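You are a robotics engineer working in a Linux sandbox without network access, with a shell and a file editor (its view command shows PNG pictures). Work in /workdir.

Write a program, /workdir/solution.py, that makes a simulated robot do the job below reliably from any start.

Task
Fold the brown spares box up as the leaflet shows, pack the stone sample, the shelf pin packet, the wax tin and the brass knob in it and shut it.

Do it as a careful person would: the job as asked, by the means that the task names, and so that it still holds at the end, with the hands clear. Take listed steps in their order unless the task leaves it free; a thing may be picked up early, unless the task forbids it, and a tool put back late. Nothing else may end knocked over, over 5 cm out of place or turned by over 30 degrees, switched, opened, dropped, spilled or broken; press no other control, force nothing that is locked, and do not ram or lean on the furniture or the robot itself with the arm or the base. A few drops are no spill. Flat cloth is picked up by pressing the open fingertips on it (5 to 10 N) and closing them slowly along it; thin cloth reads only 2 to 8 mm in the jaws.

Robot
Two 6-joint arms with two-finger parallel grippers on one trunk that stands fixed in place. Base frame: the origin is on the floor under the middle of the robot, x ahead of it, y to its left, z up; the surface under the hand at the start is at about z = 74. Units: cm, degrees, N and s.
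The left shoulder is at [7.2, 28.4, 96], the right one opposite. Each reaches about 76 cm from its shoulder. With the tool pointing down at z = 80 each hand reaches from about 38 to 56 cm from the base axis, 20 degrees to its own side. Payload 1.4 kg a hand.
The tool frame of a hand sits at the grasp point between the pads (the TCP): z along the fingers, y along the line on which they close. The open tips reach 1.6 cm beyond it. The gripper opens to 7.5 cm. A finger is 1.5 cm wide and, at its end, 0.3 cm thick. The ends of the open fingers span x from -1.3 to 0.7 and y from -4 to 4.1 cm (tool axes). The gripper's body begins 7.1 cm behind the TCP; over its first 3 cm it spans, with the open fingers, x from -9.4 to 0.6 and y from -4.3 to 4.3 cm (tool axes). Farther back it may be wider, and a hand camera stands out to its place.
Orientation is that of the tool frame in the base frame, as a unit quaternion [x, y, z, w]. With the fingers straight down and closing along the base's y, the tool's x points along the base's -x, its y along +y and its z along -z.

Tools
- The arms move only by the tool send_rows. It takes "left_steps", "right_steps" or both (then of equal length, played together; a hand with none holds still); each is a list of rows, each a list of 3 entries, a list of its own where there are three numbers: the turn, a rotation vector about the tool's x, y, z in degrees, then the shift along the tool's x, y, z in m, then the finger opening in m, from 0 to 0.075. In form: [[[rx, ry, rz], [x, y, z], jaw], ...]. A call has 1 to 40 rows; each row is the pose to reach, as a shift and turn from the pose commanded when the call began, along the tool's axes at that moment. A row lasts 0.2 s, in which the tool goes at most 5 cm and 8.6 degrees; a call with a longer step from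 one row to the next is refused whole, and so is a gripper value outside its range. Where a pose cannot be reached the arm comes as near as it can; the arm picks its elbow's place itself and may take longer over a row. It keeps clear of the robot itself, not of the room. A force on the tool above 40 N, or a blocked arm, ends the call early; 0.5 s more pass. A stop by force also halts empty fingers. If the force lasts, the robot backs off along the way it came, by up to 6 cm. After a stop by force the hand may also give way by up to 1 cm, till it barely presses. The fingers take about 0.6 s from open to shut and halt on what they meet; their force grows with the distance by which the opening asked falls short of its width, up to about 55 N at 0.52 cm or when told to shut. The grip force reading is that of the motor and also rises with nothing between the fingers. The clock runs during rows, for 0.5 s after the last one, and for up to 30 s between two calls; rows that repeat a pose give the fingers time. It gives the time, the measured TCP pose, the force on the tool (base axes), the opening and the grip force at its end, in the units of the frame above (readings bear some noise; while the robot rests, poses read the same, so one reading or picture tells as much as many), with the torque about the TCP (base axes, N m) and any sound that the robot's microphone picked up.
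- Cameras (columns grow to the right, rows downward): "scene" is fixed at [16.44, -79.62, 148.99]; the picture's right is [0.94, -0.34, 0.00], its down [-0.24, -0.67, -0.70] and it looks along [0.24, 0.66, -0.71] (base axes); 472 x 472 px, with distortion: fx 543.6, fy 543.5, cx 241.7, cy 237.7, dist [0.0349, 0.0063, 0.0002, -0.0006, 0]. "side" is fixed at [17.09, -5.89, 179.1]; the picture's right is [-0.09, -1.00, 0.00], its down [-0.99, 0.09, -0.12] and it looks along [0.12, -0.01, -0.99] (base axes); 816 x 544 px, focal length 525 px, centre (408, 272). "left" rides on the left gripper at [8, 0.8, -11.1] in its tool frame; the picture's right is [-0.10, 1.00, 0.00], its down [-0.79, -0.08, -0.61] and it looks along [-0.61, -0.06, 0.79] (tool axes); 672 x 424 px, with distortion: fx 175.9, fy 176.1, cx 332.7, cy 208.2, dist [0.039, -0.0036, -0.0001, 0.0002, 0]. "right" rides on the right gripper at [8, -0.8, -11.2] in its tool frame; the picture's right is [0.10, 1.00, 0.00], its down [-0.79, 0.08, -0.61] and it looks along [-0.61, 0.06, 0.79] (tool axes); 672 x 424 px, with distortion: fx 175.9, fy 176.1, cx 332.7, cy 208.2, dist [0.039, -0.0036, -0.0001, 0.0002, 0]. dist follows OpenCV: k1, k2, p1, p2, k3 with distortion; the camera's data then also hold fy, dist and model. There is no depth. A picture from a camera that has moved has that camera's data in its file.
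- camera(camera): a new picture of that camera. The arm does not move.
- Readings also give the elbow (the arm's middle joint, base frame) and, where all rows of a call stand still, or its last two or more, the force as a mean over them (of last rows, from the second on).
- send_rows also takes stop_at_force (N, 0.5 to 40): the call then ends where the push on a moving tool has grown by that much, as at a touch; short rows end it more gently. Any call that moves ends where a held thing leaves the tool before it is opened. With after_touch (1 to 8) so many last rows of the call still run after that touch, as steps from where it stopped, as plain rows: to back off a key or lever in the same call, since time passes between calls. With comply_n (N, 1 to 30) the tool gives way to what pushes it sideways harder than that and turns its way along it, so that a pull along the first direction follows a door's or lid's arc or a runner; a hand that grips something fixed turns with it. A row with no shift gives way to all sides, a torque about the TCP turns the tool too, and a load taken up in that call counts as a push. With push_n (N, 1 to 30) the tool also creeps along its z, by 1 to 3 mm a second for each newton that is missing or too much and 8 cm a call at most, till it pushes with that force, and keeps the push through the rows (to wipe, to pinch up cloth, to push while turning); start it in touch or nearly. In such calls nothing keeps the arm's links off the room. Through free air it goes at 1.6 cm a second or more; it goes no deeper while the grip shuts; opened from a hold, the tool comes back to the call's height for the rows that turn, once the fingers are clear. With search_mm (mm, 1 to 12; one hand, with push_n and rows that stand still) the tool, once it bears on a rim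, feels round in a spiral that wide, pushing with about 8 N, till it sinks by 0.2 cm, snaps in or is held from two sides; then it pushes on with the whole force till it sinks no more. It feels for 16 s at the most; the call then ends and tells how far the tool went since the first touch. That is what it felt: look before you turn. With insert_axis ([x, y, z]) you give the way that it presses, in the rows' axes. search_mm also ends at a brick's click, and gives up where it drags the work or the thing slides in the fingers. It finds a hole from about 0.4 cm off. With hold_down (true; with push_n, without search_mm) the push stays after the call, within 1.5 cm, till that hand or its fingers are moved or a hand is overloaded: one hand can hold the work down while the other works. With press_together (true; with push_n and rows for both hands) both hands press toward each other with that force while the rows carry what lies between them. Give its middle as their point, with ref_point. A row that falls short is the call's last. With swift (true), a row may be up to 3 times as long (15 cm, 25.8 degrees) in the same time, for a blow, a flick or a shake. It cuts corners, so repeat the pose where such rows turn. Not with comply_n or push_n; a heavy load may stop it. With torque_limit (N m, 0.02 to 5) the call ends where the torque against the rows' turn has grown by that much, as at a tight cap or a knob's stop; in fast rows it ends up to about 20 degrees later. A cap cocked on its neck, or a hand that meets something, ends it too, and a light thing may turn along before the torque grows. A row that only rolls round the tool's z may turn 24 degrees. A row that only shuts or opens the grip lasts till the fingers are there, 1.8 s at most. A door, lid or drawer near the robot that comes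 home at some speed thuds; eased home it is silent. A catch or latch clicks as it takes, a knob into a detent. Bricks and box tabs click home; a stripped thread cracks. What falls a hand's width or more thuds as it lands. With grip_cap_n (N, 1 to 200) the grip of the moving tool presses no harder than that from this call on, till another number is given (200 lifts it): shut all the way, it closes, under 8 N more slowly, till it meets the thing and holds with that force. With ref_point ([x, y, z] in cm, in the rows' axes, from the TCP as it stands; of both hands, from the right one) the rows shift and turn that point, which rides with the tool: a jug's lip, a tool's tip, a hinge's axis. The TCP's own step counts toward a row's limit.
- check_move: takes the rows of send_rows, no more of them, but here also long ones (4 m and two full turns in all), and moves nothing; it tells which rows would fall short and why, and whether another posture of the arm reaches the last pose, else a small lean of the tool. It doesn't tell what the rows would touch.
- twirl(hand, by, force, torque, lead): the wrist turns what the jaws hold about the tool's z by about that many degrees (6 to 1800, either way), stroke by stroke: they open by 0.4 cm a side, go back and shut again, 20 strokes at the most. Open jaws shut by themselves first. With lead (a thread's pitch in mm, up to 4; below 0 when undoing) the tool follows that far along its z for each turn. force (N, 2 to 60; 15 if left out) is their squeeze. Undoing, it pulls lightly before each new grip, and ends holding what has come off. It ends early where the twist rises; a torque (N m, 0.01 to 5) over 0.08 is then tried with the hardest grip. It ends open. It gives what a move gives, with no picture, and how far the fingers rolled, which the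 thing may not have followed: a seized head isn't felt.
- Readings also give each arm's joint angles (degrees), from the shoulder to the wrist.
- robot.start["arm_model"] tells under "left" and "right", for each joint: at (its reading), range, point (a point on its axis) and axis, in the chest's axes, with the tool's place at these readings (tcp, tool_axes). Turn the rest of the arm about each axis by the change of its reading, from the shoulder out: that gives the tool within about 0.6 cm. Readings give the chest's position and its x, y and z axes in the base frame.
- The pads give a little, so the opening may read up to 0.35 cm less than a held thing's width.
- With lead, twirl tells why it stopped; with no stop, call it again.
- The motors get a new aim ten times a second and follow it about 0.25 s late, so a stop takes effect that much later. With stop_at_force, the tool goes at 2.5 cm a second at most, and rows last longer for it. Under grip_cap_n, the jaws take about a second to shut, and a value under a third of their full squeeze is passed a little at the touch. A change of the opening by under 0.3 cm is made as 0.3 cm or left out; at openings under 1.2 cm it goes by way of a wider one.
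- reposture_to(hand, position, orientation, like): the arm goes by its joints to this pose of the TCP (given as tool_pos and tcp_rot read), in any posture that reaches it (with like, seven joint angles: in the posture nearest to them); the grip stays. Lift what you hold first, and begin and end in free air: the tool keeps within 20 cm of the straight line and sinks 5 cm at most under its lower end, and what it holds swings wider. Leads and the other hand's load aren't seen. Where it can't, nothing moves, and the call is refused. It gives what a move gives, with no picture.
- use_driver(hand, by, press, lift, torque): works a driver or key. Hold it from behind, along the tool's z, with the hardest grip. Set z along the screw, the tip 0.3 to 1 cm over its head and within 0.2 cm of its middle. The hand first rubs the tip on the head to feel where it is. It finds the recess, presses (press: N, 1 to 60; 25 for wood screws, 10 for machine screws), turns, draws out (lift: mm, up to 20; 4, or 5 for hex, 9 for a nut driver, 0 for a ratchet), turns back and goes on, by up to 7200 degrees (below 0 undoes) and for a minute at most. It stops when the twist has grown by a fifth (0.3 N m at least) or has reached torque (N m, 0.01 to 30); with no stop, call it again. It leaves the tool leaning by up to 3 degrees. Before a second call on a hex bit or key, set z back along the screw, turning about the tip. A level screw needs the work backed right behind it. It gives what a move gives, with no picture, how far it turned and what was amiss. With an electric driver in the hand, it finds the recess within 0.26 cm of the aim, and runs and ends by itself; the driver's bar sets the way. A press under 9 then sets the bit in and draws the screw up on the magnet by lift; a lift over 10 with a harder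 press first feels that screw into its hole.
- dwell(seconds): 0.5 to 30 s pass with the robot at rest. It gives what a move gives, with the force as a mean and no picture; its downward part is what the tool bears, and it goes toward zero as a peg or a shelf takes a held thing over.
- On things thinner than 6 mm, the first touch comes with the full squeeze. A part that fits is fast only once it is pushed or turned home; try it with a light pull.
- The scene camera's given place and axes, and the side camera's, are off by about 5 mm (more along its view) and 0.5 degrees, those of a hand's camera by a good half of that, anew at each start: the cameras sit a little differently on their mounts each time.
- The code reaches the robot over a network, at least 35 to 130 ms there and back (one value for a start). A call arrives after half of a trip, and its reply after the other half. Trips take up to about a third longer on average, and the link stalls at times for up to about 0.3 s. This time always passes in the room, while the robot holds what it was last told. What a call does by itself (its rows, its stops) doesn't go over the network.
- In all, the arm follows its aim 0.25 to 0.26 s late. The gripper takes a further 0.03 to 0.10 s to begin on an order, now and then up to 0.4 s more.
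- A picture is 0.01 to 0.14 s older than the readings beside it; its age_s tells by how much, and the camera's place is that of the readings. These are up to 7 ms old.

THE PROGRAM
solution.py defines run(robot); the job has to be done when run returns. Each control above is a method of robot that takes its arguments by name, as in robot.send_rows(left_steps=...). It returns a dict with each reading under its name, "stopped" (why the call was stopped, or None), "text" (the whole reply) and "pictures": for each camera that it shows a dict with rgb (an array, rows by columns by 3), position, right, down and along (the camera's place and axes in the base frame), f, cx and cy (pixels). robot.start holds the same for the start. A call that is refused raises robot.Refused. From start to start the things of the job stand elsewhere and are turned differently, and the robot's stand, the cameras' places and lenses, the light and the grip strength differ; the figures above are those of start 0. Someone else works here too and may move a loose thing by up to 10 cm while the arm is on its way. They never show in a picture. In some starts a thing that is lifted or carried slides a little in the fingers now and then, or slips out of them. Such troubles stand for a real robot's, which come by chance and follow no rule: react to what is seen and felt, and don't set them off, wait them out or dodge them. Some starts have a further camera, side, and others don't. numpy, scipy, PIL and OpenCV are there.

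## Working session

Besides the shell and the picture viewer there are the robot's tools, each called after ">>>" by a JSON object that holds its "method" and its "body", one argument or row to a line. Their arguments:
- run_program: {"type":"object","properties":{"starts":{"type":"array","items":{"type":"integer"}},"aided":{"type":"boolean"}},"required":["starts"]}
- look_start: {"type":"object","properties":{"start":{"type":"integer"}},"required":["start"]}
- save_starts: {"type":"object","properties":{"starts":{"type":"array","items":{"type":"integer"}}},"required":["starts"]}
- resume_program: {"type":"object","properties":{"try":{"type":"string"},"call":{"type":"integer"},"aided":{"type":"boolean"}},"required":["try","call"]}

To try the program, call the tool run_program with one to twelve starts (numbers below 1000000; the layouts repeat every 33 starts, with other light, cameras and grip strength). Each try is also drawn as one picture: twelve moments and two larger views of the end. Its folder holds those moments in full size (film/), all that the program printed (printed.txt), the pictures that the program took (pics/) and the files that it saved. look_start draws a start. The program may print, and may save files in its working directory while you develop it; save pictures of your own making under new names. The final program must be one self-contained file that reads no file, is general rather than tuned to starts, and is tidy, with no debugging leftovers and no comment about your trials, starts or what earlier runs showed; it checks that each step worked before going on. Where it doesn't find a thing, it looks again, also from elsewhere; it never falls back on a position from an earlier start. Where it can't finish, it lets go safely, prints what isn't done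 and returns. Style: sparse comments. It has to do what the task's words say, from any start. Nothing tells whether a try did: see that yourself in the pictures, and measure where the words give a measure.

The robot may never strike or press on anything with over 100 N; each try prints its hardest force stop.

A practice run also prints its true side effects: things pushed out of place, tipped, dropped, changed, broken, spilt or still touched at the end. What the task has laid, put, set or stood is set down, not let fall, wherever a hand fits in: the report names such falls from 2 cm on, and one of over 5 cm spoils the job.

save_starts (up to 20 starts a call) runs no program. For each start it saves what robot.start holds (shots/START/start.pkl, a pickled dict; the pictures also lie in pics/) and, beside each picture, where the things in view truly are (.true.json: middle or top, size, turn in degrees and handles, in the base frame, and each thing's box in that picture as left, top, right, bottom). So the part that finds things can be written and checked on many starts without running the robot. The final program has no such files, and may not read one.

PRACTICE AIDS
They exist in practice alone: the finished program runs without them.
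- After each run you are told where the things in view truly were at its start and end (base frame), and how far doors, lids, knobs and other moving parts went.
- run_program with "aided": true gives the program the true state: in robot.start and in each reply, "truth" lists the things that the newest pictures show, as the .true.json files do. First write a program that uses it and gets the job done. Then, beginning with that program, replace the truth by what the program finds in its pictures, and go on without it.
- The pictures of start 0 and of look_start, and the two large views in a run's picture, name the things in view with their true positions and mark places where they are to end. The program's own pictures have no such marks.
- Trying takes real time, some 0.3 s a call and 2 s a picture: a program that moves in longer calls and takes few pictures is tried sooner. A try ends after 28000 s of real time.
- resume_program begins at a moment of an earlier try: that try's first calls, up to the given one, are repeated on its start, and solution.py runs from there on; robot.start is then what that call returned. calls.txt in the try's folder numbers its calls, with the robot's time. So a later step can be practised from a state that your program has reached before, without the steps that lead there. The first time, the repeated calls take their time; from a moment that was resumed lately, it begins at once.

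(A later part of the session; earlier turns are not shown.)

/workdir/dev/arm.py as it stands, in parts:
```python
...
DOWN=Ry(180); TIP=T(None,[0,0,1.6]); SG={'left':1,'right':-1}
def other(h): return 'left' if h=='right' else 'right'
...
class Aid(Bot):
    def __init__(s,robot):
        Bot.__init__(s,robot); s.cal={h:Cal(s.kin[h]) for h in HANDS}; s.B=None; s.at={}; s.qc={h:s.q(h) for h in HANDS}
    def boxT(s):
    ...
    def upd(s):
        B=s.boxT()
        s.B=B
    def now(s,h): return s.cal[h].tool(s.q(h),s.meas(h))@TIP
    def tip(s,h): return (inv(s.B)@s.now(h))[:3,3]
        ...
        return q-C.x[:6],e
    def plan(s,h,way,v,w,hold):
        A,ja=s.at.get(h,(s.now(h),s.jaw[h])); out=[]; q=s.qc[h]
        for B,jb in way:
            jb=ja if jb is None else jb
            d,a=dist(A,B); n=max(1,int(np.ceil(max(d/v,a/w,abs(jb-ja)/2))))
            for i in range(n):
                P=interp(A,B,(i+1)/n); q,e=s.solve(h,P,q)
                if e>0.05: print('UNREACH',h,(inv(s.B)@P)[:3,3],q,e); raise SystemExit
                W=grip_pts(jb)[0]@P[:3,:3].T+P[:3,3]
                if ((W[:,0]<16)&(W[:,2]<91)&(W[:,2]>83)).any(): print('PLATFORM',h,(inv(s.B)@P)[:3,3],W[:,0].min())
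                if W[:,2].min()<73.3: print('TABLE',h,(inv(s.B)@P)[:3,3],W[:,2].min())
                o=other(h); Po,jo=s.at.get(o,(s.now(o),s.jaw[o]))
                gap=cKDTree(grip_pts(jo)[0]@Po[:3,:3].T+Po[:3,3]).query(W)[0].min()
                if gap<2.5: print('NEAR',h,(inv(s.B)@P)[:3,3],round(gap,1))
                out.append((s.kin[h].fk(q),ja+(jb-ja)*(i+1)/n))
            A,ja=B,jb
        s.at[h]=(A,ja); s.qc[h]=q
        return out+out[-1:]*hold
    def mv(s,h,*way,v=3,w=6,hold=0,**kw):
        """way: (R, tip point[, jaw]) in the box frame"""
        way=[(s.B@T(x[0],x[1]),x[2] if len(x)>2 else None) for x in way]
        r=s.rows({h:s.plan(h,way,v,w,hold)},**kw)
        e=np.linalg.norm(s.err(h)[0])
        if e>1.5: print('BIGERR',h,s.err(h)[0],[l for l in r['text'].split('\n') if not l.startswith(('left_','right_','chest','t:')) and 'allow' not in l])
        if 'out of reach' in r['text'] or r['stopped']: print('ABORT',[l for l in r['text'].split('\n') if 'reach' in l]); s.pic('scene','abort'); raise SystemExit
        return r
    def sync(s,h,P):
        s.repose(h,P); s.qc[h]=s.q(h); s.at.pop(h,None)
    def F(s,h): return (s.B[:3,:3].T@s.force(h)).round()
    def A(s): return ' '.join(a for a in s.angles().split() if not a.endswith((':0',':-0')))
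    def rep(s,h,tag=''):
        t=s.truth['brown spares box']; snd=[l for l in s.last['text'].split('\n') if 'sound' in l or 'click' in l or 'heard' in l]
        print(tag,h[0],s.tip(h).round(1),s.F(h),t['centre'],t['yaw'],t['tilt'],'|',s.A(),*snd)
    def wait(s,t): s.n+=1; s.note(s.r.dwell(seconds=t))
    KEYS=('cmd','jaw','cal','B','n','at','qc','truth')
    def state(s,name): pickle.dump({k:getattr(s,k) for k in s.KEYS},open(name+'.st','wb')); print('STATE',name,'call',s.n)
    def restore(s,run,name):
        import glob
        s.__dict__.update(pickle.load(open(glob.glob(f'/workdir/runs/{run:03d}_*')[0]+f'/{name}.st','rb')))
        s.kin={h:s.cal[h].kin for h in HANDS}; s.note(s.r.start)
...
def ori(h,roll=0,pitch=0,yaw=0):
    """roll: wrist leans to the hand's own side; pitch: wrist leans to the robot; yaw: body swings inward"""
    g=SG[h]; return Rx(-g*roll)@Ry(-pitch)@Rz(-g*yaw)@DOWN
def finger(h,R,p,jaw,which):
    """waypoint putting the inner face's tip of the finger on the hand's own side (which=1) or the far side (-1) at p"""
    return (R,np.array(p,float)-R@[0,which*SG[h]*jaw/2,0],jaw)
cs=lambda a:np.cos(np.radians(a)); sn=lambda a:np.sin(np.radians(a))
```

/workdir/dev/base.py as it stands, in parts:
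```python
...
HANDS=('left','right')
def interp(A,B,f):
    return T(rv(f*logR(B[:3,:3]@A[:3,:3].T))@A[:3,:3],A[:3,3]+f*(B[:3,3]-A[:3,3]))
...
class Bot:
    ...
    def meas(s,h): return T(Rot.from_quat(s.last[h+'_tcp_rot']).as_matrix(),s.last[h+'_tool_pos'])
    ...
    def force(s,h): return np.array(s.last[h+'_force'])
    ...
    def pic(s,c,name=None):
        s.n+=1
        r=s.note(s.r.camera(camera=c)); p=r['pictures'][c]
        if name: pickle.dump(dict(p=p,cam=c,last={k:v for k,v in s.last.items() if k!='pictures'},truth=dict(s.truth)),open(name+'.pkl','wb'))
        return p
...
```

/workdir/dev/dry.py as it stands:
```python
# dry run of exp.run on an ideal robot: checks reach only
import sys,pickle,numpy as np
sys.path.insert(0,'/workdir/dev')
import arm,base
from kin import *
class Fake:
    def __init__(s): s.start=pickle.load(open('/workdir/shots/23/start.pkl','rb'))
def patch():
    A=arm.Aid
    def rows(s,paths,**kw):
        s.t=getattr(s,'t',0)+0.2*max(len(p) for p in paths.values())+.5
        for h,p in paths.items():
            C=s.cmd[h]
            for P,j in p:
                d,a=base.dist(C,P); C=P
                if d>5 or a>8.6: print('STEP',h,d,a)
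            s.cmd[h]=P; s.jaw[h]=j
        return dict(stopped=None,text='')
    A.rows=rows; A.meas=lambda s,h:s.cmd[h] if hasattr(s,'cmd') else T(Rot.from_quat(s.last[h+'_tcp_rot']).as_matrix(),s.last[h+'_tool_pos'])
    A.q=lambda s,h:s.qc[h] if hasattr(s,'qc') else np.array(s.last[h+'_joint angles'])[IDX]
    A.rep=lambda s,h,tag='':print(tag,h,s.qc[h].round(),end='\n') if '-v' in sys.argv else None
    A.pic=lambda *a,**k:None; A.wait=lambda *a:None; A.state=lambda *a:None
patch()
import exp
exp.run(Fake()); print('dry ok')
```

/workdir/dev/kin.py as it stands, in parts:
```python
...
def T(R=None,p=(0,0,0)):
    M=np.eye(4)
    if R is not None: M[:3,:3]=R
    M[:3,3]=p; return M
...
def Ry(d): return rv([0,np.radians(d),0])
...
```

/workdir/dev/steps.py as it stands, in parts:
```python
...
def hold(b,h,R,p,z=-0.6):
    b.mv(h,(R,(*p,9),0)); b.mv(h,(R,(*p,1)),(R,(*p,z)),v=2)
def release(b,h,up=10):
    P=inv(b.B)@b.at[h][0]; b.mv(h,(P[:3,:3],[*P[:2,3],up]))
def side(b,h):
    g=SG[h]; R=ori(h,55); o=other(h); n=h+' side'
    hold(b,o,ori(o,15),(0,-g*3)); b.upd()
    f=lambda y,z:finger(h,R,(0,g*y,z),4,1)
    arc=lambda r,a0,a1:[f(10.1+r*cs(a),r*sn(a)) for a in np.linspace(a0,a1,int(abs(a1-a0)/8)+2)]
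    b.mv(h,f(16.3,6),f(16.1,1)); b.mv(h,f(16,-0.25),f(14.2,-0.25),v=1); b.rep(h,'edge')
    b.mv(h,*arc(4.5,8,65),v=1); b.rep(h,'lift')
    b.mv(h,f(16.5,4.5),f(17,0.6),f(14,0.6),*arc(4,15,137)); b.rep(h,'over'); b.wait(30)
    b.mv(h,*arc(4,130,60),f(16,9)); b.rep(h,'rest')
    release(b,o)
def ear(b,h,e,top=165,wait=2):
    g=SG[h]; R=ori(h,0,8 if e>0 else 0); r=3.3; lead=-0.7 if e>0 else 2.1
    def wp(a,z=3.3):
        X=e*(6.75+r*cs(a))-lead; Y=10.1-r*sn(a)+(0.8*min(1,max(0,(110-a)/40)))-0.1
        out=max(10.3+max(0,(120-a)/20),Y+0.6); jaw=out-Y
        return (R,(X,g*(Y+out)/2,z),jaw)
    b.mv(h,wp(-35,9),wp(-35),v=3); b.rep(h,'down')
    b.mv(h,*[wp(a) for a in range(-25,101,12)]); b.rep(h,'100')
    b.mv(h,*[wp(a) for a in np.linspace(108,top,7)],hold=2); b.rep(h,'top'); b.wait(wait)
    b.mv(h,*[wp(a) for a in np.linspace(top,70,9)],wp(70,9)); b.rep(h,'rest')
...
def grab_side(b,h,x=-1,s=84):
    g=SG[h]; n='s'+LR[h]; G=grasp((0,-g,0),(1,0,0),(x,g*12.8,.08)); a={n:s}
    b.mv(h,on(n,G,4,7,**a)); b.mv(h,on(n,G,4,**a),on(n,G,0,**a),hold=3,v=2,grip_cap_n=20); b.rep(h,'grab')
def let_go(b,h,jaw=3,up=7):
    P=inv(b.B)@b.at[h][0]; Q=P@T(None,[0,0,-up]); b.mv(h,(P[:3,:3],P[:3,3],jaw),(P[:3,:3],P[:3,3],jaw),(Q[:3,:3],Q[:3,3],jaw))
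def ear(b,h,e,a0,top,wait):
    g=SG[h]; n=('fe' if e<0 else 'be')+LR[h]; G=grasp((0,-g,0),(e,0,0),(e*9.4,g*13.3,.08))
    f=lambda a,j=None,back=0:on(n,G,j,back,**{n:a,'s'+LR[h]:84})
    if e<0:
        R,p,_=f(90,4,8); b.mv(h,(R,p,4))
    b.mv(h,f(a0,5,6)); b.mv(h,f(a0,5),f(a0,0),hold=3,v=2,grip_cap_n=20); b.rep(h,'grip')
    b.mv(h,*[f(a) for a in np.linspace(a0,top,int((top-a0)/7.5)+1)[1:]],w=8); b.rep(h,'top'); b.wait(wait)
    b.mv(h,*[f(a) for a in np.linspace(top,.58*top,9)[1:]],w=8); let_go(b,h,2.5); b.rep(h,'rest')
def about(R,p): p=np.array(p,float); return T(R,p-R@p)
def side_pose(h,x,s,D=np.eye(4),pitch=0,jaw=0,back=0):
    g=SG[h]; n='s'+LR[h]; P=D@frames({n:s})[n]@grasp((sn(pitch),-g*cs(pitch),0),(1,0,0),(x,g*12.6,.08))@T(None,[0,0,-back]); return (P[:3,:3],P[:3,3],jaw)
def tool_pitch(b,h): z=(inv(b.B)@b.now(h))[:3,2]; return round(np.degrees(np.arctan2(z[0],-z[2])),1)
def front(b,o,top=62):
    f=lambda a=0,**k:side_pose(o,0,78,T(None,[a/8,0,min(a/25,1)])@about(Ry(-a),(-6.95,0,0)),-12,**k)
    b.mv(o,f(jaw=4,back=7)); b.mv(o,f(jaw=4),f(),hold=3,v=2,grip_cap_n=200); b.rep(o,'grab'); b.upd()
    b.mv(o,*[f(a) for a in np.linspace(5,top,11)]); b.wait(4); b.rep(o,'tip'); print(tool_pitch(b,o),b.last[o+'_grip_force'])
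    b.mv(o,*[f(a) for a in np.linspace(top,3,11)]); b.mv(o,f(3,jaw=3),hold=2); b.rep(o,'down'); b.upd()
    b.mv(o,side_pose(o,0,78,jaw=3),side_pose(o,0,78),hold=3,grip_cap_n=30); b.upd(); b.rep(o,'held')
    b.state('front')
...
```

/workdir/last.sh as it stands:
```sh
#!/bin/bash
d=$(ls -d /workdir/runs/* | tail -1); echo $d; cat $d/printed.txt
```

View /workdir/v/a.png

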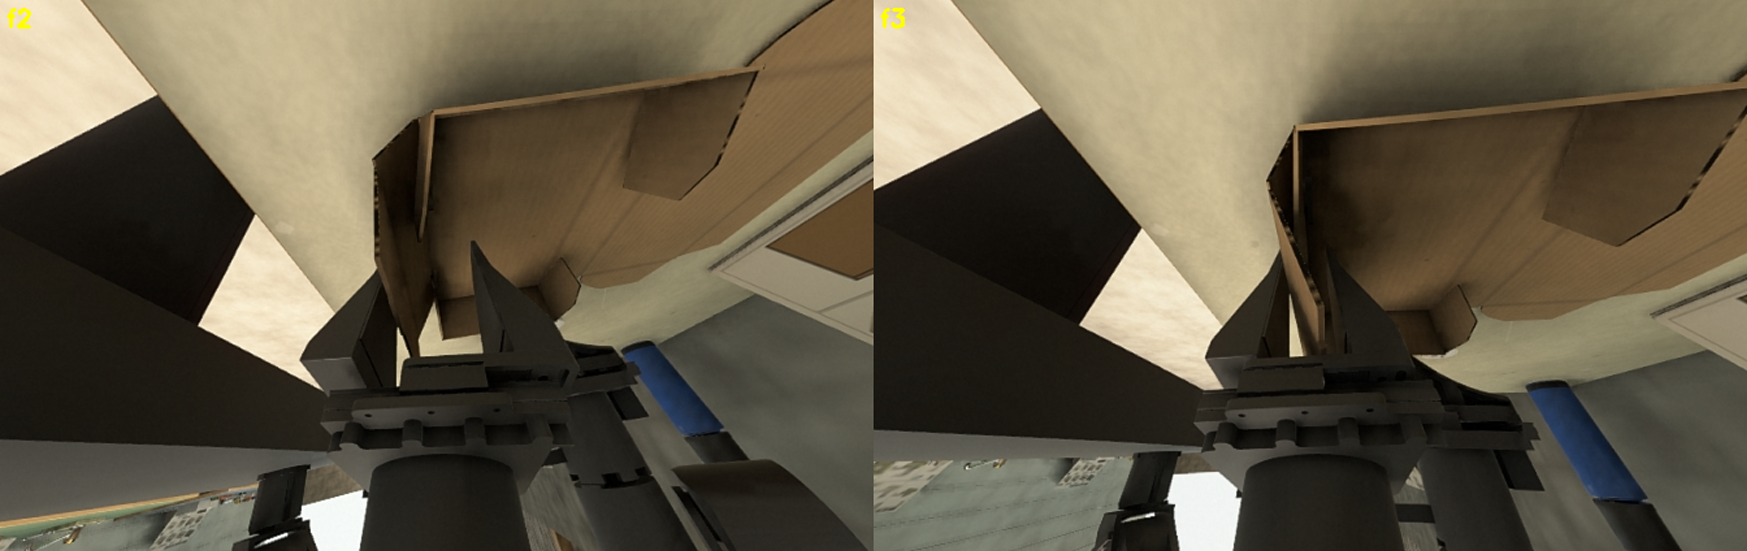

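```bash
cd /workdir; python3 - <<'EOF'
s=open('dev/arm.py').read()
s=s.replace("s.at={}; s.qc","s.at={}; s.off={h:np.zeros(3) for h in HANDS}; s.qc")
s=s.replace("""        way=[(s.B@T(x[0],x[1]),x[2] if len(x)>2 else None) for x in way]
""","""        s.want=s.B@T(way[-1][0],way[-1][1])
        way=[(T(None,s.off[h])@s.B@T(x[0],x[1]),x[2] if len(x)>2 else None) for x in way]
""")
s=s.replace("if e>1.5: print('BIGERR'","if e>3: print('BIGERR'")
s=s.replace("    def sync(s","""    def trim(s,h,gain=1.0,lim=2.0):
        o=s.off[h]+gain*(s.want-s.now(h))[:3,3]; s.off[h]=o*min(1,lim/np.linalg.norm(o))
    def sync(s""")
s=s.replace("print(tag,h[0],s.tip(h).round(1),s.F(h),t['centre'],t['yaw'],t['tilt'],'|',s.A(),*snd)",
 "print(tag,h[0],s.tip(h).round(1),round(s.last[h+'_gripper_width'],1),s.F(h).astype(int),t['centre'][:2],int(t['yaw']),t['tilt'],'|',s.A(),*snd)")
s=s.replace("if not a.endswith((':0',':-0')))","if abs(int(a.split(':')[1]))>2 and a.split(':')[0] not in s.hide)\n    hide=()")
open('dev/arm.py','w').write(s)
s=open('dev/steps.py').read()
a=s.index("def side(b,h)"); e=s.index("def ear(b,h,e,top=165"); e2=s.index("LR={")
s=s[:a]+'''def side(b,h,top=140):
    g=SG[h]; R=ori(h,55); o=other(h); n=h+' side'
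    hold(b,o,ori(o,15),(0,-g*3),-0.8); b.upd()
    f=lambda y,z,R=R:finger(h,R,(0,g*y,z),4,1)
    arc=lambda r,a0,a1:[f(10.1+r*cs(a),r*sn(a)) for a in np.linspace(a0,a1,int(abs(a1-a0)/8)+2)]
    b.mv(h,f(16.3,6),f(16.1,1)); b.mv(h,f(16,-0.25),f(14.2,-0.25),v=1); b.rep(h,'edge')
    b.mv(h,*arc(4.5,8,65),v=1); b.rep(h,'lift'); b.upd()
    b.mv(h,f(16.5,4.5),f(17,0.6),f(14,0.6),*arc(4,15,top-8))
    for i in range(2): b.upd(); b.trim(h); b.mv(h,arc(4,0,top-4)[-1],hold=1); b.rep(h,'over')
    b.wait(8); b.off[h]*=0
    b.mv(h,*arc(4,130,60),f(16,9)); b.rep(h,'rest')
    release(b,o)
'''+s[e2:]
s=s[:s.index("def front(b,o")]+'''def front(b,o,top=55):
    f=lambda a=0,**k:side_pose(o,0,81,T(None,[a/8,0,min(a/25,1)])@about(Ry(-a),(-6.95,0,0)),-12,**k)
    b.mv(o,f(jaw=4,back=7)); b.mv(o,f(jaw=4),f(),hold=3,v=2,grip_cap_n=200); b.upd()
    b.mv(o,*[f(a) for a in np.linspace(5,top,11)]); b.wait(4); b.rep(o,'tip')
    b.mv(o,*[f(a) for a in np.linspace(top,3,11)]); b.mv(o,f(3,jaw=3),hold=2); b.upd()
    b.mv(o,side_pose(o,0,81,jaw=3),side_pose(o,0,81),hold=3,grip_cap_n=40); b.mv(o,side_pose(o,0,81,back=-.6)); b.upd(); b.rep(o,'held')
    b.state('front')
def roll(b,h):
    g=SG[h]; o=other(h); b.hide=('LBE','RBE')
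    def f(x,z,jaw,which,pitch=0,y=4):
        """which: +1 far finger's tip at (x,z), -1 near finger's"""
        return (ori(h,14,pitch,90),np.array([x,g*y,z])-which*jaw/2*np.array([cs(pitch),0,sn(pitch)]),jaw)
    near=lambda x,z,p=0:f(x,z,7.4,-1,p,np.interp(x,[-12,-5],[2.5,4]))
    b.mv(h,(near(0,0)[0],(-10,g*12,13),7.4),near(-18.3,9),near(-18.3,1.8)); b.rep(h,'behind')
    up=lambda a:near(-6.95-10.4*cs(a),10.6*sn(a)-1.3)
    b.mv(h,*[up(a) for a in range(18,91,8)],v=1.5); b.trim(h); b.rep(h,'vertical')
    b.mv(o,side_pose(o,0,89,back=-.6)); b.upd()
    for a in (20,40,60,78):
        b.mv(h,near(-6.8+4.1*sn(a),5.45+4.1*cs(a),a/3),v=1); b.trim(h); b.upd(); b.rep(h,f'a{a}')
    x,z=-6.8+4.1*sn(78),5.45+4.1*cs(78)
    b.mv(h,f(x,z,0,-1,26),hold=3,grip_cap_n=200); b.rep(h,'shut'); b.pic(h,'f1'); b.state('over')
    far=lambda a,xo,p,r=3.9,c=-7.1:f(c+r*sn(a),5.4+r*cs(a),min(7.4,(c+r*sn(a)-xo)/cs(p)),1,p)
    b.off[h][:2]=0
    b.mv(h,far(78,-4.5,10),far(78,-8.6,6),v=1); b.trim(h,.7); b.upd(); b.rep(h,'back'); b.pic(h,'f2')
    for a,xo,p in ((90,-8.3,8),(102,-7.7,8),(115,-7.2,4),(135,-7.05,0),(155,-7,0)):
        b.mv(h,far(a,xo,p),v=1); b.trim(h,.5,1); b.upd(); b.rep(h,f'b{a}')
        if a==115: b.pic(h,'f3')
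    b.mv(h,f(-6.7,1.6,0,1),hold=3,grip_cap_n=30); b.rep(h,'pinch'); print([l for l in b.last['text'].split('\\n') if not l.startswith(('left','right','chest'))])
    b.off[h]*=0; let_go(b,h,3,9); b.rep(h,'free')
'''
open('dev/steps.py','w').write(s)
EOF
cat > dev/exp.py <<'EOF'
from steps import *
def run(robot):
    b=Aid(robot); b.restore(11,'cal')
    for h in ('right','left'): side(b,h)
    b.state('sides')
    for h in ('left','right'):
        o=other(h); b.mv(h,(ori(h),(0,SG[h]*16,12))); b.upd(); grab_side(b,o); b.upd()
        ear(b,h,1,0,143,5); ear(b,h,-1,30,142,5)
        let_go(b,o,4)
    b.mv('right',(ori('right'),(0,-14,12))); b.mv('left',(ori('left'),(-4,20,14)))
    b.state('ears'); b.upd()
    front(b,'right'); roll(b,'left')
    let_go(b,'right',4); b.rep('right','end')
    b.pic('side','e1'); b.pic('left','e2'); b.pic('right','e3'); b.pic('scene','e4')
    b.state('rolled')
EOF
python3 dev/dry.py | head -30
```

```text
TABLE left [ 0.   3.  -0.8] 73.12235428646925
NEAR right [ 0. -3.  9.] 2.1
TABLE right [ 0.  -3.  -0.8] 73.12235428646925
['t: 0.0']
dry ok
```

>>> {"method": "resume_program", "body": {
  "try": "011_start23",
  "call": 28,
  "aided": true
}}

```text
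start 23: the program ran to its end; ended at 266 s after 90 calls; force stops 0; side effects: none; picture: runs/019_start23/film.png
truly, at the start (base frame, cm): brown spares box middle [39.1, 3.3, 74.1], turned -87.0 degrees; stone sample middle [30.2, 27.3, 74.9], turned 141.0 degrees; brown spares box inside top [39.2, 3.3, 74.2], turned -87.0 degrees; shelf pin packet middle [42.7, 30.9, 74.9], turned -20.0 degrees; wax tin middle [51.6, -18.9, 74.9], turned -76.0 degrees; brass knob middle [42.5, -22.5, 75.0], turned 91.0 degrees; brown spares box left side middle [38.5, 16.0, 74.1], turned to 0.0 degrees (shut 90.0, open 0.0); brown spares box left front ear middle [28.9, 15.5, 74.1], turned to -0.0 degrees (shut 90.0, open 0.0); brown spares box left back ear middle [48.0, 16.4, 74.1], turned to 0.0 degrees (shut 90.0, open 0.0); brown spares box front wall middle [29.5, 2.9, 74.1], turned to -0.0 degrees (shut 90.0, open 0.0); brown spares box wall top middle [26.7, 2.7, 74.1], turned to -0.0 degrees (shut 90.0, open 0.0); brown spares box back wall middle [48.7, 3.7, 74.1], turned to -0.0 degrees (shut 90.0, open 0.0); brown spares box inner wall middle [23.9, 2.6, 74.1], turned to -0.0 degrees (shut 90.0, open 0.0); brown spares box left lid wing middle [57.7, 15.9, 74.1], turned to 0.0 degrees (shut 90.0, open 0.0); brown spares box lid middle [57.9, 4.1, 74.1], turned to 0.0 degrees (shut 90.0, open 0.0); brown spares box right side middle [39.7, -9.4, 74.1], turned to 0.0 degrees (shut 90.0, open 0.0)
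truly, at the end (base frame, cm): brown spares box middle [39.9, 2.9, 74.1], turned -89.0 degrees; stone sample middle [30.2, 27.3, 74.9], turned 141.0 degrees; brown spares box inside top [40.0, 2.9, 74.2], turned -89.0 degrees; shelf pin packet middle [42.7, 30.9, 74.9], turned -20.0 degrees; wax tin middle [51.6, -18.9, 74.9], turned -76.0 degrees; brass knob middle [42.5, -22.5, 75.0], turned 91.0 degrees; brown spares box right side middle [40.2, -7.6, 76.7], turned to 81.8 degrees (shut 90.0, open 0.0); brown spares box left front ear middle [31.9, 10.7, 77.2], turned to 67.8 degrees (shut 90.0, open 0.0); brown spares box right front ear middle [33.0, -4.9, 77.1], turned to 82.0 degrees (shut 90.0, open 0.0); brown spares box inner wall middle [27.3, 2.5, 79.8], turned to -0.3 degrees (shut 90.0, open 0.0); brown spares box right back ear middle [47.2, -4.7, 77.0], turned to 82.7 degrees (shut 90.0, open 0.0); brown spares box wall top middle [28.6, 2.6, 77.3], turned to 29.6 degrees (shut 90.0, open 0.0); brown spares box left side middle [39.7, 13.6, 76.6], turned to 76.2 degrees (shut 90.0, open 0.0); brown spares box front wall middle [30.8, 2.6, 75.6], turned to 34.3 degrees (shut 90.0, open 0.0); brown spares box left back ear middle [46.8, 11.1, 77.3], turned to 82.9 degrees (shut 90.0, open 0.0); brown spares box back wall middle [49.5, 3.1, 74.1], turned to 0.0 degrees (shut 90.0, open 0.0)
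truly, parts that move: brown spares box left side turns from 90 (shut) to 0 (open) degrees: 0 at the start, 0 to 136.9 on the way, 76.2 at the end; brown spares box left front ear turns from 90 (shut) to 0 (open) degrees: -0 at the start, -0 to 140.5 on the way, 67.8 at the end; brown spares box left back ear turns from 90 (shut) to 0 (open) degrees: 0 at the start, 0 to 143.1 on the way, 82.9 at the end; brown spares box front wall turns from 90 (shut) to 0 (open) degrees: -0 at the start, -0 to 90.6 on the way, 34.3 at the end; brown spares box wall top turns from 90 (shut) to 0 (open) degrees: -0 at the start, -0 to 65.7 on the way, 29.6 at the end; brown spares box back wall turns from 90 (shut) to 0 (open) degrees: -0 at the start, -2.1 to -0 on the way, 0 at the end; brown spares box inner wall turns from 90 (shut) to 0 (open) degrees: -0 at the start, -0.3 to 14.1 on the way, -0.3 at the end; brown spares box left lid wing turns from 90 (shut) to 0 (open) degrees: 0 at the start, 0 to 0 on the way, 0 at the end
  2.8] 0.1 [1 1 3] [39.0, 3.1] -87 0 | LS:84 LFE:82 LBE:83 RS:81
grip r [  9.5 -10.4   3.4] 0.1 [-6 -2  2] [39.0, 3.1] -87 0 | LS:84 LFE:82 LBE:83 RS:84
top r [ 4.4 -8.8  3.6] 0.1 [0 2 7] [38.9, 3.0] -88 0 | LS:84 LFE:82 LBE:83 RS:85 RBE:142
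rest r [ 7.4 -8.4 10.1] 2.5 [ 1  1 -2] [39.1, 3.0] -87 0 | LS:84 LFE:82 LBE:83 RS:81 RBE:83
grip r [-9.1 -9.1  3.6] 0.1 [ 0 -1  3] [39.1, 2.9] -87 0 | LS:84 LFE:82 LBE:83 RS:84 RFE:30 RBE:83
top r [-4.5 -8.8  3.5] 0.1 [-2 -2  2] [39.0, 2.9] -87 0 | LS:84 LFE:82 LBE:83 RS:83 RFE:140 RBE:83
rest r [-6.9 -8.3 10.2] 2.5 [ 0  1 -1] [38.9, 2.9] -87 0 | LS:84 LFE:82 LBE:83 RS:82 RFE:82 RBE:83
STATE ears call 86
tip r [  1.3 -10.5   7.8] 0.1 [2 1 0] [42.0, 2.9] -87 53 | LS:81 LFE:80 LBE:83 FW:49 RS:81 RFE:81 RBE:83
held r [ -0.4 -10.4   2.3] 0.1 [-2 -2  5] [39.6, 2.6] -88 0 | LS:81 LFE:80 LBE:83 FW:24 RS:81 RFE:81 RBE:83
STATE front call 94
behind l [-14.9   2.7   2. ] 7.4 [0 0 2] [39.6, 2.6] -88 0 | LS:81 LFE:80 FW:19 RS:81 RFE:81
vertical l [-3.4  3.3  9.4] 7.4 [-5  2  0] [39.8, 2.7] -89 0 | LS:78 LFE:88 FW:81 WT:6 IW:6 RS:81 RFE:88
a20 l [-2.6  4.   9.4] 7.4 [ 3 -3  0] [39.9, 2.9] -89 0 | LS:78 LFE:89 FW:89 WT:5 IW:5 RS:88 RFE:90
a40 l [-1.2  4.1  9.3] 7.5 [ 0 -2  0] [40.0, 2.9] -89 0 | LS:78 LFE:93 FW:91 WT:17 IW:13 RS:88 RFE:90
a60 l [-0.   4.3  8.7] 7.5 [0 0 2] [40.1, 2.8] -90 0 | LS:79 LFE:99 FW:91 WT:41 IW:14 RS:88 RFE:90
a78 l [0.7 4.2 7.8] 7.4 [ 1 -1  2] [40.2, 2.8] -90 0 | LS:85 LFE:103 FW:90 WT:66 IW:14 RS:88 RFE:90
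shut l [-1.7  3.7  6.7] 0.0 [ 3 -1 -2] [40.2, 2.8] -90 0 | LS:82 LFE:82 FW:48 WT:30 RS:88 RFE:86
STATE over call 103
back l [-5.6  4.   6.6] 5.3 [ 2 -1  0] [40.2, 2.8] -90 0 | LS:82 LFE:82 FW:48 WT:30 RS:88 RFE:86
b90 l [-6.3  4.1  5.3] 5.3 [0 0 2] [40.2, 2.8] -90 0 | LS:82 LFE:82 FW:48 WT:30 RS:88 RFE:86
b102 l [-5.8  4.   4.3] 4.4 [-2  1  1] [40.2, 2.8] -90 0 | LS:82 LFE:82 FW:48 WT:30 RS:88 RFE:86
b115 l [-4.7  3.9  3.8] 3.6 [-2  2  1] [40.1, 2.8] -90 0 | LS:82 LFE:82 FW:48 WT:30 RS:88 RFE:86
b135 l [-5.4  3.9  2.7] 2.7 [-3  2  2] [40.1, 2.8] -90 0 | LS:82 LFE:79 FW:44 WT:30 RS:88 RFE:85
b155 l [-6.1  3.9  2. ] 1.6 [2 0 3] [40.1, 2.8] -90 0 | LS:82 LFE:76 FW:35 WT:30 RS:88 RFE:84
pinch l [-6.9  4.1  1.4] 0.0 [1 0 0] [40.1, 2.8] -90 0 | LS:82 LFE:73 FW:30 WT:30 RS:88 RFE:83
['t: 261.0']
free l [-6.7  6.1  9.9] 3.0 [ 0 -1 -2] [39.9, 2.9] -89 0 | LS:76 LFE:65 FW:30 WT:30 RS:88 RFE:82
end r [ -0.1 -10.3   8.7] 4.0 [ 0  0 -2] [39.9, 2.9] -89 0 | LS:76 LFE:68 FW:34 WT:30 RS:82 RFE:82
STATE rolled call 118
```

```bash
cd /workdir; ./last.sh | grep -v -E "^(grip|grab|top) " | head -24
```

```text
/workdir/runs/019_start23
TABLE left [ 0.   3.  -0.8] 73.12235428646925
edge r [ -0.1 -13.7   1.6] 4.0 [  2 -15  10] [39.1, 3.3] -87 0 | 
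lift r [ -0.  -12.1   5.1] 4.0 [  3 -15   9] [39.1, 3.4] -87 0 | RS:43
over r [-0.2 -6.   4.4] 4.0 [-4 -2  2] [39.1, 3.4] -87 0 | RS:136
over r [ 0.2 -6.   4.4] 4.0 [-4 -1  2] [39.1, 3.4] -87 0 | RS:137
rest r [  0.1 -14.9  10.3] 4.0 [ 0  0 -3] [39.1, 3.3] -87 0 | RS:81
NEAR right [ 0. -3.  9.] 2.0
NEAR right [ 0. -3.  7.] 2.5
TABLE right [ 0.  -3.  -0.8] 73.12235428646925
edge l [-0.2 13.8  1.5] 4.0 [ 1 16 11] [39.1, 3.3] -87 0 | RS:81
lift l [-0.1 12.   5. ] 4.0 [ 3 13  7] [39.2, 2.9] -87 0 | LS:39 RS:81
over l [-0.2  6.   4.4] 4.0 [-3  2  2] [39.2, 2.9] -87 0 | LS:136 RS:81
over l [0.2 6.  4.4] 4.0 [-2  1  3] [39.2, 2.9] -87 0 | LS:137 RS:81
rest l [ 0.3 14.9 10.2] 4.0 [ 1  1 -2] [39.2, 2.9] -87 0 | LS:81 RS:81
STATE sides call 50
rest l [ 7.4  8.3 10.1] 2.5 [ 1  0 -2] [39.3, 2.9] -87 0 | LS:81 LBE:83 RS:84
rest l [-6.8  8.3 10.2] 2.5 [ 0  0 -1] [39.1, 3.0] -87 0 | LS:82 LFE:82 LBE:83 RS:84
rest r [ 7.4 -8.4 10.1] 2.5 [ 1  1 -2] [39.1, 3.0] -87 0 | LS:84 LFE:82 LBE:83 RS:81 RBE:83
rest r [-6.9 -8.3 10.2] 2.5 [ 0  1 -1] [38.9, 2.9] -87 0 | LS:84 LFE:82 LBE:83 RS:82 RFE:82 RBE:83
STATE ears call 86
tip r [  1.3 -10.5   7.8] 0.1 [2 1 0] [42.0, 2.9] -87 53 | LS:81 LFE:80 LBE:83 FW:49 RS:81 RFE:81 RBE:83
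held r [ -0.4 -10.4   2.3] 0.1 [-2 -2  5] [39.6, 2.6] -88 0 | LS:81 LFE:80 LBE:83 FW:24 RS:81 RFE:81 RBE:83
STATE front call 94
```

```bash
cd /workdir
python3 - <<'EOF'
s=open('dev/arm.py').read()
s=s.replace("def plan(s,h,way,v,w,hold):","def plan(s,h,way,v,w,hold,js=2):").replace("abs(jb-ja)/2","abs(jb-ja)/js").replace("v=3,w=6,hold=0,**kw):\n        \"\"\"way","v=3,w=6,hold=0,js=2,**kw):\n        \"\"\"way").replace("s.plan(h,way,v,w,hold)","s.plan(h,way,v,w,hold,js)")
s=s.replace("KEYS=('cmd',","KEYS=('off','cmd',")
open('dev/arm.py','w').write(s)
s=open('dev/steps.py').read()
a=s.index("    for a in (20,40,60,78):"); e=s.index("    for a,xo,p in ((90")
s=s[:a]+'''    for a,r in ((20,4.1),(40,4),(60,3.7),(78,3.3)):
        x,z=-6.8+r*sn(a),5.5+r*cs(a)
        b.mv(h,near(x,z,a/3),v=1); b.trim(h,.7); b.upd(); b.rep(h,f'a{a}')
    b.mv(h,f(x,z,1.3,-1,26),js=.4,grip_cap_n=200); b.rep(h,'shut'); b.pic(h,'f1'); b.state('over')
    far=lambda a,xo,p,r=3.9,c=-7.1:f(c+r*sn(a),5.45+r*cs(a),min(7.4,(c+r*sn(a)-xo)/cs(p)),1,p)
    b.off[h][:2]=0
    b.mv(h,far(78,-4.3,6,4.2),v=1,js=.4); b.rep(h,'land')
    b.mv(h,far(78,-8.6,6),v=1,js=.4); b.trim(h,.7); b.upd(); b.rep(h,'back'); b.pic(h,'f2')
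'''+s[e:].replace("far(a,xo,p),v=1)","far(a,xo,p),v=1,js=.4)")
open('dev/steps.py','w').write(s)
EOF
cat > dev/exp.py <<'EOF'
from steps import *
def run(robot):
    b=Aid(robot); b.restore(19,'front'); b.upd()
    roll(b,'left')
    let_go(b,'right',4); b.rep('right','end')
    b.pic('side','e1'); b.pic('left','e2'); b.pic('right','e3'); b.pic('scene','e4')
    b.state('rolled')
EOF
python3 dev/dry.py | head -30
```

```text
['t: 0.0']
dry ok
```

>>> {"method": "resume_program", "body": {
  "try": "019_start23",
  "call": 94,
  "aided": true
}}

```text
start 23: the program ran to its end; ended at 272 s after 25 calls; force stops 0; side effects: none; picture: runs/020_start23/film.png
truly, at the start (base frame, cm): brown spares box middle [39.1, 3.3, 74.1], turned -87.0 degrees; stone sample middle [30.2, 27.3, 74.9], turned 141.0 degrees; brown spares box inside top [39.2, 3.3, 74.2], turned -87.0 degrees; shelf pin packet middle [42.7, 30.9, 74.9], turned -20.0 degrees; wax tin middle [51.6, -18.9, 74.9], turned -76.0 degrees; brass knob middle [42.5, -22.5, 75.0], turned 91.0 degrees; brown spares box left side middle [38.5, 16.0, 74.1], turned to 0.0 degrees (shut 90.0, open 0.0); brown spares box left front ear middle [28.9, 15.5, 74.1], turned to -0.0 degrees (shut 90.0, open 0.0); brown spares box left back ear middle [48.0, 16.4, 74.1], turned to 0.0 degrees (shut 90.0, open 0.0); brown spares box front wall middle [29.5, 2.9, 74.1], turned to -0.0 degrees (shut 90.0, open 0.0); brown spares box wall top middle [26.7, 2.7, 74.1], turned to -0.0 degrees (shut 90.0, open 0.0); brown spares box back wall middle [48.7, 3.7, 74.1], turned to -0.0 degrees (shut 90.0, open 0.0); brown spares box inner wall middle [23.9, 2.6, 74.1], turned to -0.0 degrees (shut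 90.0, open 0.0); brown spares box left lid wing middle [57.7, 15.9, 74.1], turned to 0.0 degrees (shut 90.0, open 0.0); brown spares box lid middle [57.9, 4.1, 74.1], turned to 0.0 degrees (shut 90.0, open 0.0); brown spares box right side middle [39.7, -9.4, 74.1], turned to 0.0 degrees (shut 90.0, open 0.0)
truly, at the end (base frame, cm): brown spares box middle [40.3, 2.8, 74.1], turned -90.0 degrees; stone sample middle [30.2, 27.3, 74.9], turned 141.0 degrees; brown spares box inside top [40.4, 2.8, 74.2], turned -90.0 degrees; shelf pin packet middle [42.7, 30.9, 74.9], turned -20.0 degrees; wax tin middle [51.6, -18.9, 74.9], turned -76.0 degrees; brass knob middle [42.5, -22.5, 75.0], turned 91.0 degrees; brown spares box right side middle [40.3, -7.7, 76.7], turned to 81.8 degrees (shut 90.0, open 0.0); brown spares box left front ear middle [33.1, 10.4, 77.2], turned to 81.6 degrees (shut 90.0, open 0.0); brown spares box right front ear middle [33.2, -4.9, 77.1], turned to 82.0 degrees (shut 90.0, open 0.0); brown spares box inner wall middle [29.6, 2.7, 79.0], turned to 1.3 degrees (shut 90.0, open 0.0); brown spares box right back ear middle [47.4, -4.9, 77.0], turned to 82.7 degrees (shut 90.0, open 0.0); brown spares box left side middle [40.2, 13.3, 76.7], turned to 79.8 degrees (shut 90.0, open 0.0); brown spares box wall top middle [28.6, 2.7, 76.4], turned to 85.8 degrees (shut 90.0, open 0.0); brown spares box front wall middle [30.9, 2.7, 75.1], turned to 23.3 degrees (shut 90.0, open 0.0); brown spares box left back ear middle [47.3, 10.6, 77.1], turned to 82.9 degrees (shut 90.0, open 0.0); brown spares box back wall middle [49.9, 2.8, 74.1], turned to -0.0 degrees (shut 90.0, open 0.0)
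truly, parts that move: brown spares box left side turns from 90 (shut) to 0 (open) degrees: 0 at the start, 0 to 136.9 on the way, 79.8 at the end; brown spares box left front ear turns from 90 (shut) to 0 (open) degrees: -0 at the start, -0 to 140.5 on the way, 81.6 at the end; brown spares box left back ear turns from 90 (shut) to 0 (open) degrees: 0 at the start, 0 to 143.1 on the way, 82.9 at the end; brown spares box front wall turns from 90 (shut) to 0 (open) degrees: -0 at the start, -0.1 to 90.6 on the way, 23.3 at the end; brown spares box wall top turns from 90 (shut) to 0 (open) degrees: -0 at the start, -0 to 152.5 on the way, 85.8 at the end; brown spares box back wall turns from 90 (shut) to 0 (open) degrees: -0 at the start, -2.1 to -0 on the way, -0 at the end; brown spares box inner wall turns from 90 (shut) to 0 (open) degrees: -0 at the start, -0 to 14 on the way, 1.3 at the end; brown spares box left lid wing turns from 90 (shut) to 0 (open) degrees: 0 at the start, 0 to 0 on the way, 0 at the end
behind l [-14.9   2.7   2. ] 7.4 [-1  1  2] [39.6, 2.6] -88 0 | LS:81 LFE:80 FW:19 RS:81 RFE:81
vertical l [-3.4  3.4  9.4] 7.4 [-4  1 -1] [39.8, 2.7] -89 0 | LS:78 LFE:88 FW:81 WT:6 IW:6 RS:81 RFE:88
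a20 l [-2.5  4.   9.5] 7.4 [ 2 -3  0] [39.9, 2.9] -89 0 | LS:78 LFE:90 FW:89 WT:6 IW:5 RS:88 RFE:90
a40 l [-1.5  4.2  9.2] 7.5 [ 1 -1  2] [39.9, 2.9] -89 0 | LS:78 LFE:93 FW:91 WT:14 IW:12 RS:88 RFE:90
a60 l [-0.4  4.3  8.5] 7.5 [-1  0  2] [40.0, 2.8] -89 0 | LS:79 LFE:99 FW:91 WT:40 IW:14 RS:88 RFE:90
a78 l [-0.   4.3  7.7] 7.4 [-1 -1  2] [40.1, 2.8] -89 0 | LS:85 LFE:103 FW:91 WT:66 IW:14 RS:88 RFE:92
shut l [-1.5  3.7  7.1] 1.3 [ 2 -1  0] [40.1, 2.8] -89 0 | LS:86 LFE:95 FW:88 WT:69 IW:10 RS:88 RFE:89
STATE over call 103
land l [-2.6  3.7  7.2] 1.3 [-2  1  2] [40.1, 2.8] -89 0 | LS:85 LFE:89 FW:82 WT:68 IW:9 RS:88 RFE:89
back l [-6.   4.   6.4] 5.3 [ 3 -1  0] [40.1, 2.8] -89 0 | LS:82 LFE:82 FW:47 WT:78 IW:8 RS:88 RFE:86
b90 l [-6.1  4.1  5.4] 5.0 [0 1 3] [40.1, 2.8] -89 0 | LS:82 LFE:82 FW:42 WT:98 IW:8 RS:88 RFE:85
b102 l [-6.5  4.2  4.6] 4.5 [-5  1 11] [40.1, 2.8] -89 0 | LS:86 LFE:88 FW:35 WT:110 IW:6 RS:88 RFE:85
b115 l [-7.4  4.3  3.6] 3.7 [-8  1  8] [40.3, 2.7] -90 0 | LS:89 LFE:89 FW:23 WT:118 IW:6 RS:89 RFE:89
b135 l [-7.2  4.1  2.7] 2.8 [-7  1  4] [40.7, 2.6] -92 0 | LS:91 LFE:95 FW:16 WT:136 IW:7 RS:89 RFE:94
b155 l [-6.9  4.1  2.1] 1.6 [-4  0  4] [40.7, 2.6] -92 0 | LS:92 LFE:93 FW:6 WT:148 IW:8 RS:89 RFE:93
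pinch l [-6.7  4.   1.9] 0.5 [-2  0 14] [40.6, 2.6] -92 0 | LS:91 LFE:91 WT:152 IW:8 RS:89 RFE:92
['t: 266.9']
NEAR left [-5.72  3.85  1.48] 2.5
NEAR left [-5.72  3.85  1.48] 2.5
NEAR left [-5.72  3.85  1.48] 2.5
free l [-5.7  5.9 10. ] 3.0 [ 0  0 -2] [40.3, 2.7] -90 0 | LS:80 LFE:82 FW:23 WT:86 RS:88 RFE:82
end r [ -0.1 -10.    8.6] 4.0 [ 0  1 -1] [40.3, 2.8] -90 0 | LS:80 LFE:82 FW:23 WT:86 RS:82 RFE:82
STATE rolled call 119
```

```bash
cd /workdir; cat > dev/exp.py <<'EOF'
from steps import *
def run(robot):
    b=Aid(robot); b.B=T(None,[38,0,74]); rs=np.random.RandomState(1); log={h:[] for h in HANDS}
    for h in HANDS: b.sync(h,T(DOWN,[32,SG[h]*24,96]))
    st={h:np.array([-6,24,18,0,0,20.]) for h in HANDS}
    for i in range(70):
        paths={}
        for h in HANDS:
            sc=rs.choice([.15,.4,1,3]); x=st[h]+sc*rs.randn(6)*[1,1,1,3,3,5]
            x=np.clip(x,[-10,19,12,0,-10,-20],[8,28,20,35,25,60]); st[h]=x
            paths[h]=b.plan(h,[(b.B@T(ori(h,*x[3:]),x[:3]*[1,SG[h],1]),None)],rs.choice([1,3]),6,0)
        b.rows(paths)
        q1={h:b.q(h) for h in HANDS}; F={h:b.force(h) for h in HANDS}; M={h:b.meas(h) for h in HANDS}
        if i%5==0: b.wait(1)
        for h in HANDS: log[h].append(dict(qc=b.qc[h].copy(),q=q1[h],q2=b.q(h),F=F[h],cmd=b.cmd[h],M=M[h]))
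    pickle.dump((log,b.kin),open('lag.pkl','wb'))
EOF
python3 dev/dry.py | head; rm -f lag.pkl
```

```text
Traceback (most recent call last):
  File "/workdir/dev/dry.py", line 25, in <module>
    exp.run(Fake()); print('dry ok')
    ~~~~~~~^^^^^^^^
  File "/workdir/dev/exp.py", line 4, in run
    for h in HANDS: b.sync(h,T(DOWN,[32,SG[h]*24,96]))
                    ~~~~~~^^^^^^^^^^^^^^^^^^^^^^^^^^^^
  File "/workdir/dev/arm.py", line 87, in sync
    s.repose(h,P); s.qc[h]=s.q(h); s.at.pop(h,None)
    ~~~~~~~~^^^^^
  File "/workdir/dev/base.py", line 26, in repose
    r=s.note(s.r.reposture_to(hand=h,position=P[:3,3].tolist(),orientation=Rot.from_matrix(P[:3,:3]).as_quat().tolist()))
             ^^^^^^^^^^^^^^^^
AttributeError: 'Fake' object has no attribute 'reposture_to'
```

>>> {"method": "run_program", "body": {
  "starts": [11,26]
}}

```text
start 11: the program ran to its end; ended at 107 s after 86 calls; force stops 0; side effects: none; picture: runs/021_start11/film.png
truly, at the start (base frame, cm): brown spares box middle [42.8, -4.7, 74.1], turned -81.0 degrees; stone sample middle [50.8, 18.4, 74.9], turned 60.0 degrees; brown spares box inside top [42.9, -4.7, 74.2], turned -81.0 degrees; shelf pin packet middle [63.8, 26.4, 74.9], turned -52.0 degrees; wax tin middle [48.3, -38.4, 74.9], turned -92.0 degrees; brass knob middle [52.1, -28.8, 75.0], turned 164.0 degrees; brown spares box right front ear middle [35.4, -18.8, 74.1], turned to -0.0 degrees (shut 90.0, open 0.0)
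truly, at the end (base frame, cm): brown spares box middle [42.8, -4.7, 74.1], turned -81.0 degrees; stone sample middle [50.8, 18.4, 74.9], turned 60.0 degrees; brown spares box inside top [42.9, -4.7, 74.2], turned -81.0 degrees; shelf pin packet middle [63.8, 26.4, 74.9], turned -52.0 degrees; wax tin middle [48.3, -38.4, 74.9], turned -92.0 degrees; brass knob middle [52.1, -28.8, 75.0], turned 164.0 degrees; brown spares box right side middle [44.9, -17.3, 74.1], turned to 0.0 degrees (shut 90.0, open 0.0); brown spares box right front ear middle [35.4, -18.8, 74.1], turned to -0.0 degrees (shut 90.0, open 0.0); brown spares box right back ear middle [54.3, -15.7, 74.1], turned to 0.0 degrees (shut 90.0, open 0.0); brown spares box right lid wing middle [63.6, -13.2, 74.1], turned to 0.0 degrees (shut 90.0, open 0.0); brown spares box front wall middle [33.4, -6.3, 74.1], turned to -0.0 degrees (shut 90.0, open 0.0); brown spares box left side middle [40.8, 7.8, 74.1], turned to 0.0 degrees (shut 90.0, open 0.0); brown spares box left back ear middle [50.1, 9.3, 74.1], turned to 0.0 degrees (shut 90.0, open 0.0); brown spares box wall top middle [30.6, -6.8, 74.1], turned to -0.0 degrees (shut 90.0, open 0.0); brown spares box back wall middle [52.3, -3.2, 74.1], turned to -0.0 degrees (shut 90.0, open 0.0); brown spares box inner wall middle [27.8, -7.2, 74.1], turned to -0.0 degrees (shut 90.0, open 0.0)
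truly, parts that move: brown spares box right front ear turns from 90 (shut) to 0 (open) degrees: -0 at the start, -0 to -0 on the way, -0 at the end; brown spares box left front ear turns from 90 (shut) to 0 (open) degrees: -0 at the start, -0 to -0 on the way, -0 at the end; brown spares box left side turns from 90 (shut) to 0 (open) degrees: 0 at the start, 0 to 0 on the way, 0 at the end; brown spares box left back ear turns from 90 (shut) to 0 (open) degrees: 0 at the start, 0 to 0 on the way, 0 at the end; brown spares box front wall turns from 90 (shut) to 0 (open) degrees: -0 at the start, -0 to -0 on the way, -0 at the end; brown spares box wall top turns from 90 (shut) to 0 (open) degrees: -0 at the start, -0 to -0 on the way, -0 at the end; brown spares box left lid wing turns from 90 (shut) to 0 (open) degrees: 0 at the start, 0 to 0 on the way, 0 at the end; brown spares box inner wall turns from 90 (shut) to 0 (open) degrees: -0 at the start, -0 to -0 on the way, -0 at the end

start 26: the program ran to its end; ended at 105 s after 86 calls; force stops 0; side effects: none; picture: runs/021_start26/film.png
truly, at the start (base frame, cm): brown spares box middle [41.5, -5.5, 74.1], turned -79.0 degrees; stone sample middle [40.3, 16.8, 74.9], turned 161.0 degrees; brown spares box inside top [41.7, -5.5, 74.2], turned -79.0 degrees; shelf pin packet middle [56.4, 29.8, 74.9], turned -107.0 degrees; wax tin middle [63.5, -22.2, 74.9], turned 173.0 degrees; brass knob middle [38.3, -34.8, 75.0], turned -73.0 degrees; brown spares box right front ear middle [34.4, -19.8, 74.1], turned to -0.0 degrees (shut 90.0, open 0.0); brown spares box right side middle [43.9, -18.0, 74.1], turned to 0.0 degrees (shut 90.0, open 0.0); brown spares box front wall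 middle [32.1, -7.3, 74.1], turned to -0.0 degrees (shut 90.0, open 0.0); brown spares box wall top middle [29.4, -7.8, 74.1], turned to -0.0 degrees (shut 90.0, open 0.0); brown spares box inner wall middle [26.6, -8.3, 74.1], turned to -0.0 degrees (shut 90.0, open 0.0); brown spares box right back ear middle [53.2, -16.2, 74.1], turned to 0.0 degrees (shut 90.0, open 0.0); brown spares box back wall middle [51.0, -3.7, 74.1], turned to -0.0 degrees (shut 90.0, open 0.0); brown spares box left front ear middle [29.7, 5.2, 74.1], turned to -0.0 degrees (shut 90.0, open 0.0); brown spares box left side middle [39.2, 7.0, 74.1], turned to 0.0 degrees (shut 90.0, open 0.0); brown spares box right lid wing middle [62.5, -13.5, 74.1], turned to 0.0 degrees (shut 90.0, open 0.0)
truly, at the end (base frame, cm): brown spares box middle [41.5, -5.5, 74.1], turned -79.0 degrees; stone sample middle [40.3, 16.8, 74.9], turned 161.0 degrees; brown spares box inside top [41.7, -5.5, 74.2], turned -79.0 degrees; shelf pin packet middle [56.4, 29.8, 74.9], turned -107.0 degrees; wax tin middle [63.5, -22.2, 74.9], turned 173.0 degrees; brass knob middle [38.3, -34.8, 75.0], turned -73.0 degrees; brown spares box right side middle [43.9, -18.0, 74.1], turned to 0.0 degrees (shut 90.0, open 0.0); brown spares box right front ear middle [34.4, -19.8, 74.1], turned to -0.0 degrees (shut 90.0, open 0.0); brown spares box right back ear middle [53.2, -16.2, 74.1], turned to 0.0 degrees (shut 90.0, open 0.0); brown spares box right lid wing middle [62.5, -13.5, 74.1], turned to 0.0 degrees (shut 90.0, open 0.0); brown spares box front wall middle [32.1, -7.3, 74.1], turned to -0.0 degrees (shut 90.0, open 0.0); brown spares box back wall middle [51.0, -3.7, 74.1], turned to -0.0 degrees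 (shut 90.0, open 0.0); brown spares box left back ear middle [48.5, 8.7, 74.1], turned to 0.0 degrees (shut 90.0, open 0.0); brown spares box left side middle [39.2, 7.0, 74.1], turned to 0.0 degrees (shut 90.0, open 0.0); brown spares box wall top middle [29.4, -7.8, 74.1], turned to -0.0 degrees (shut 90.0, open 0.0); brown spares box inner wall middle [26.6, -8.3, 74.1], turned to -0.0 degrees (shut 90.0, open 0.0)
truly, parts that move: brown spares box right front ear turns from 90 (shut) to 0 (open) degrees: -0 at the start, -0 to -0 on the way, -0 at the end; brown spares box right side turns from 90 (shut) to 0 (open) degrees: 0 at the start, 0 to 0 on the way, 0 at the end; brown spares box front wall turns from 90 (shut) to 0 (open) degrees: -0 at the start, -0 to -0 on the way, -0 at the end; brown spares box wall top turns from 90 (shut) to 0 (open) degrees: -0 at the start, -0 to -0 on the way, -0 at the end; brown spares box inner wall turns from 90 (shut) to 0 (open) degrees: -0 at the start, -0 to -0 on the way, -0 at the end; brown spares box right back ear turns from 90 (shut) to 0 (open) degrees: 0 at the start, 0 to 0 on the way, 0 at the end; brown spares box back wall turns from 90 (shut) to 0 (open) degrees: -0 at the start, -0 to -0 on the way, -0 at the end; brown spares box left front ear turns from 90 (shut) to 0 (open) degrees: -0 at the start, -0 to -0 on the way, -0 at the end
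```

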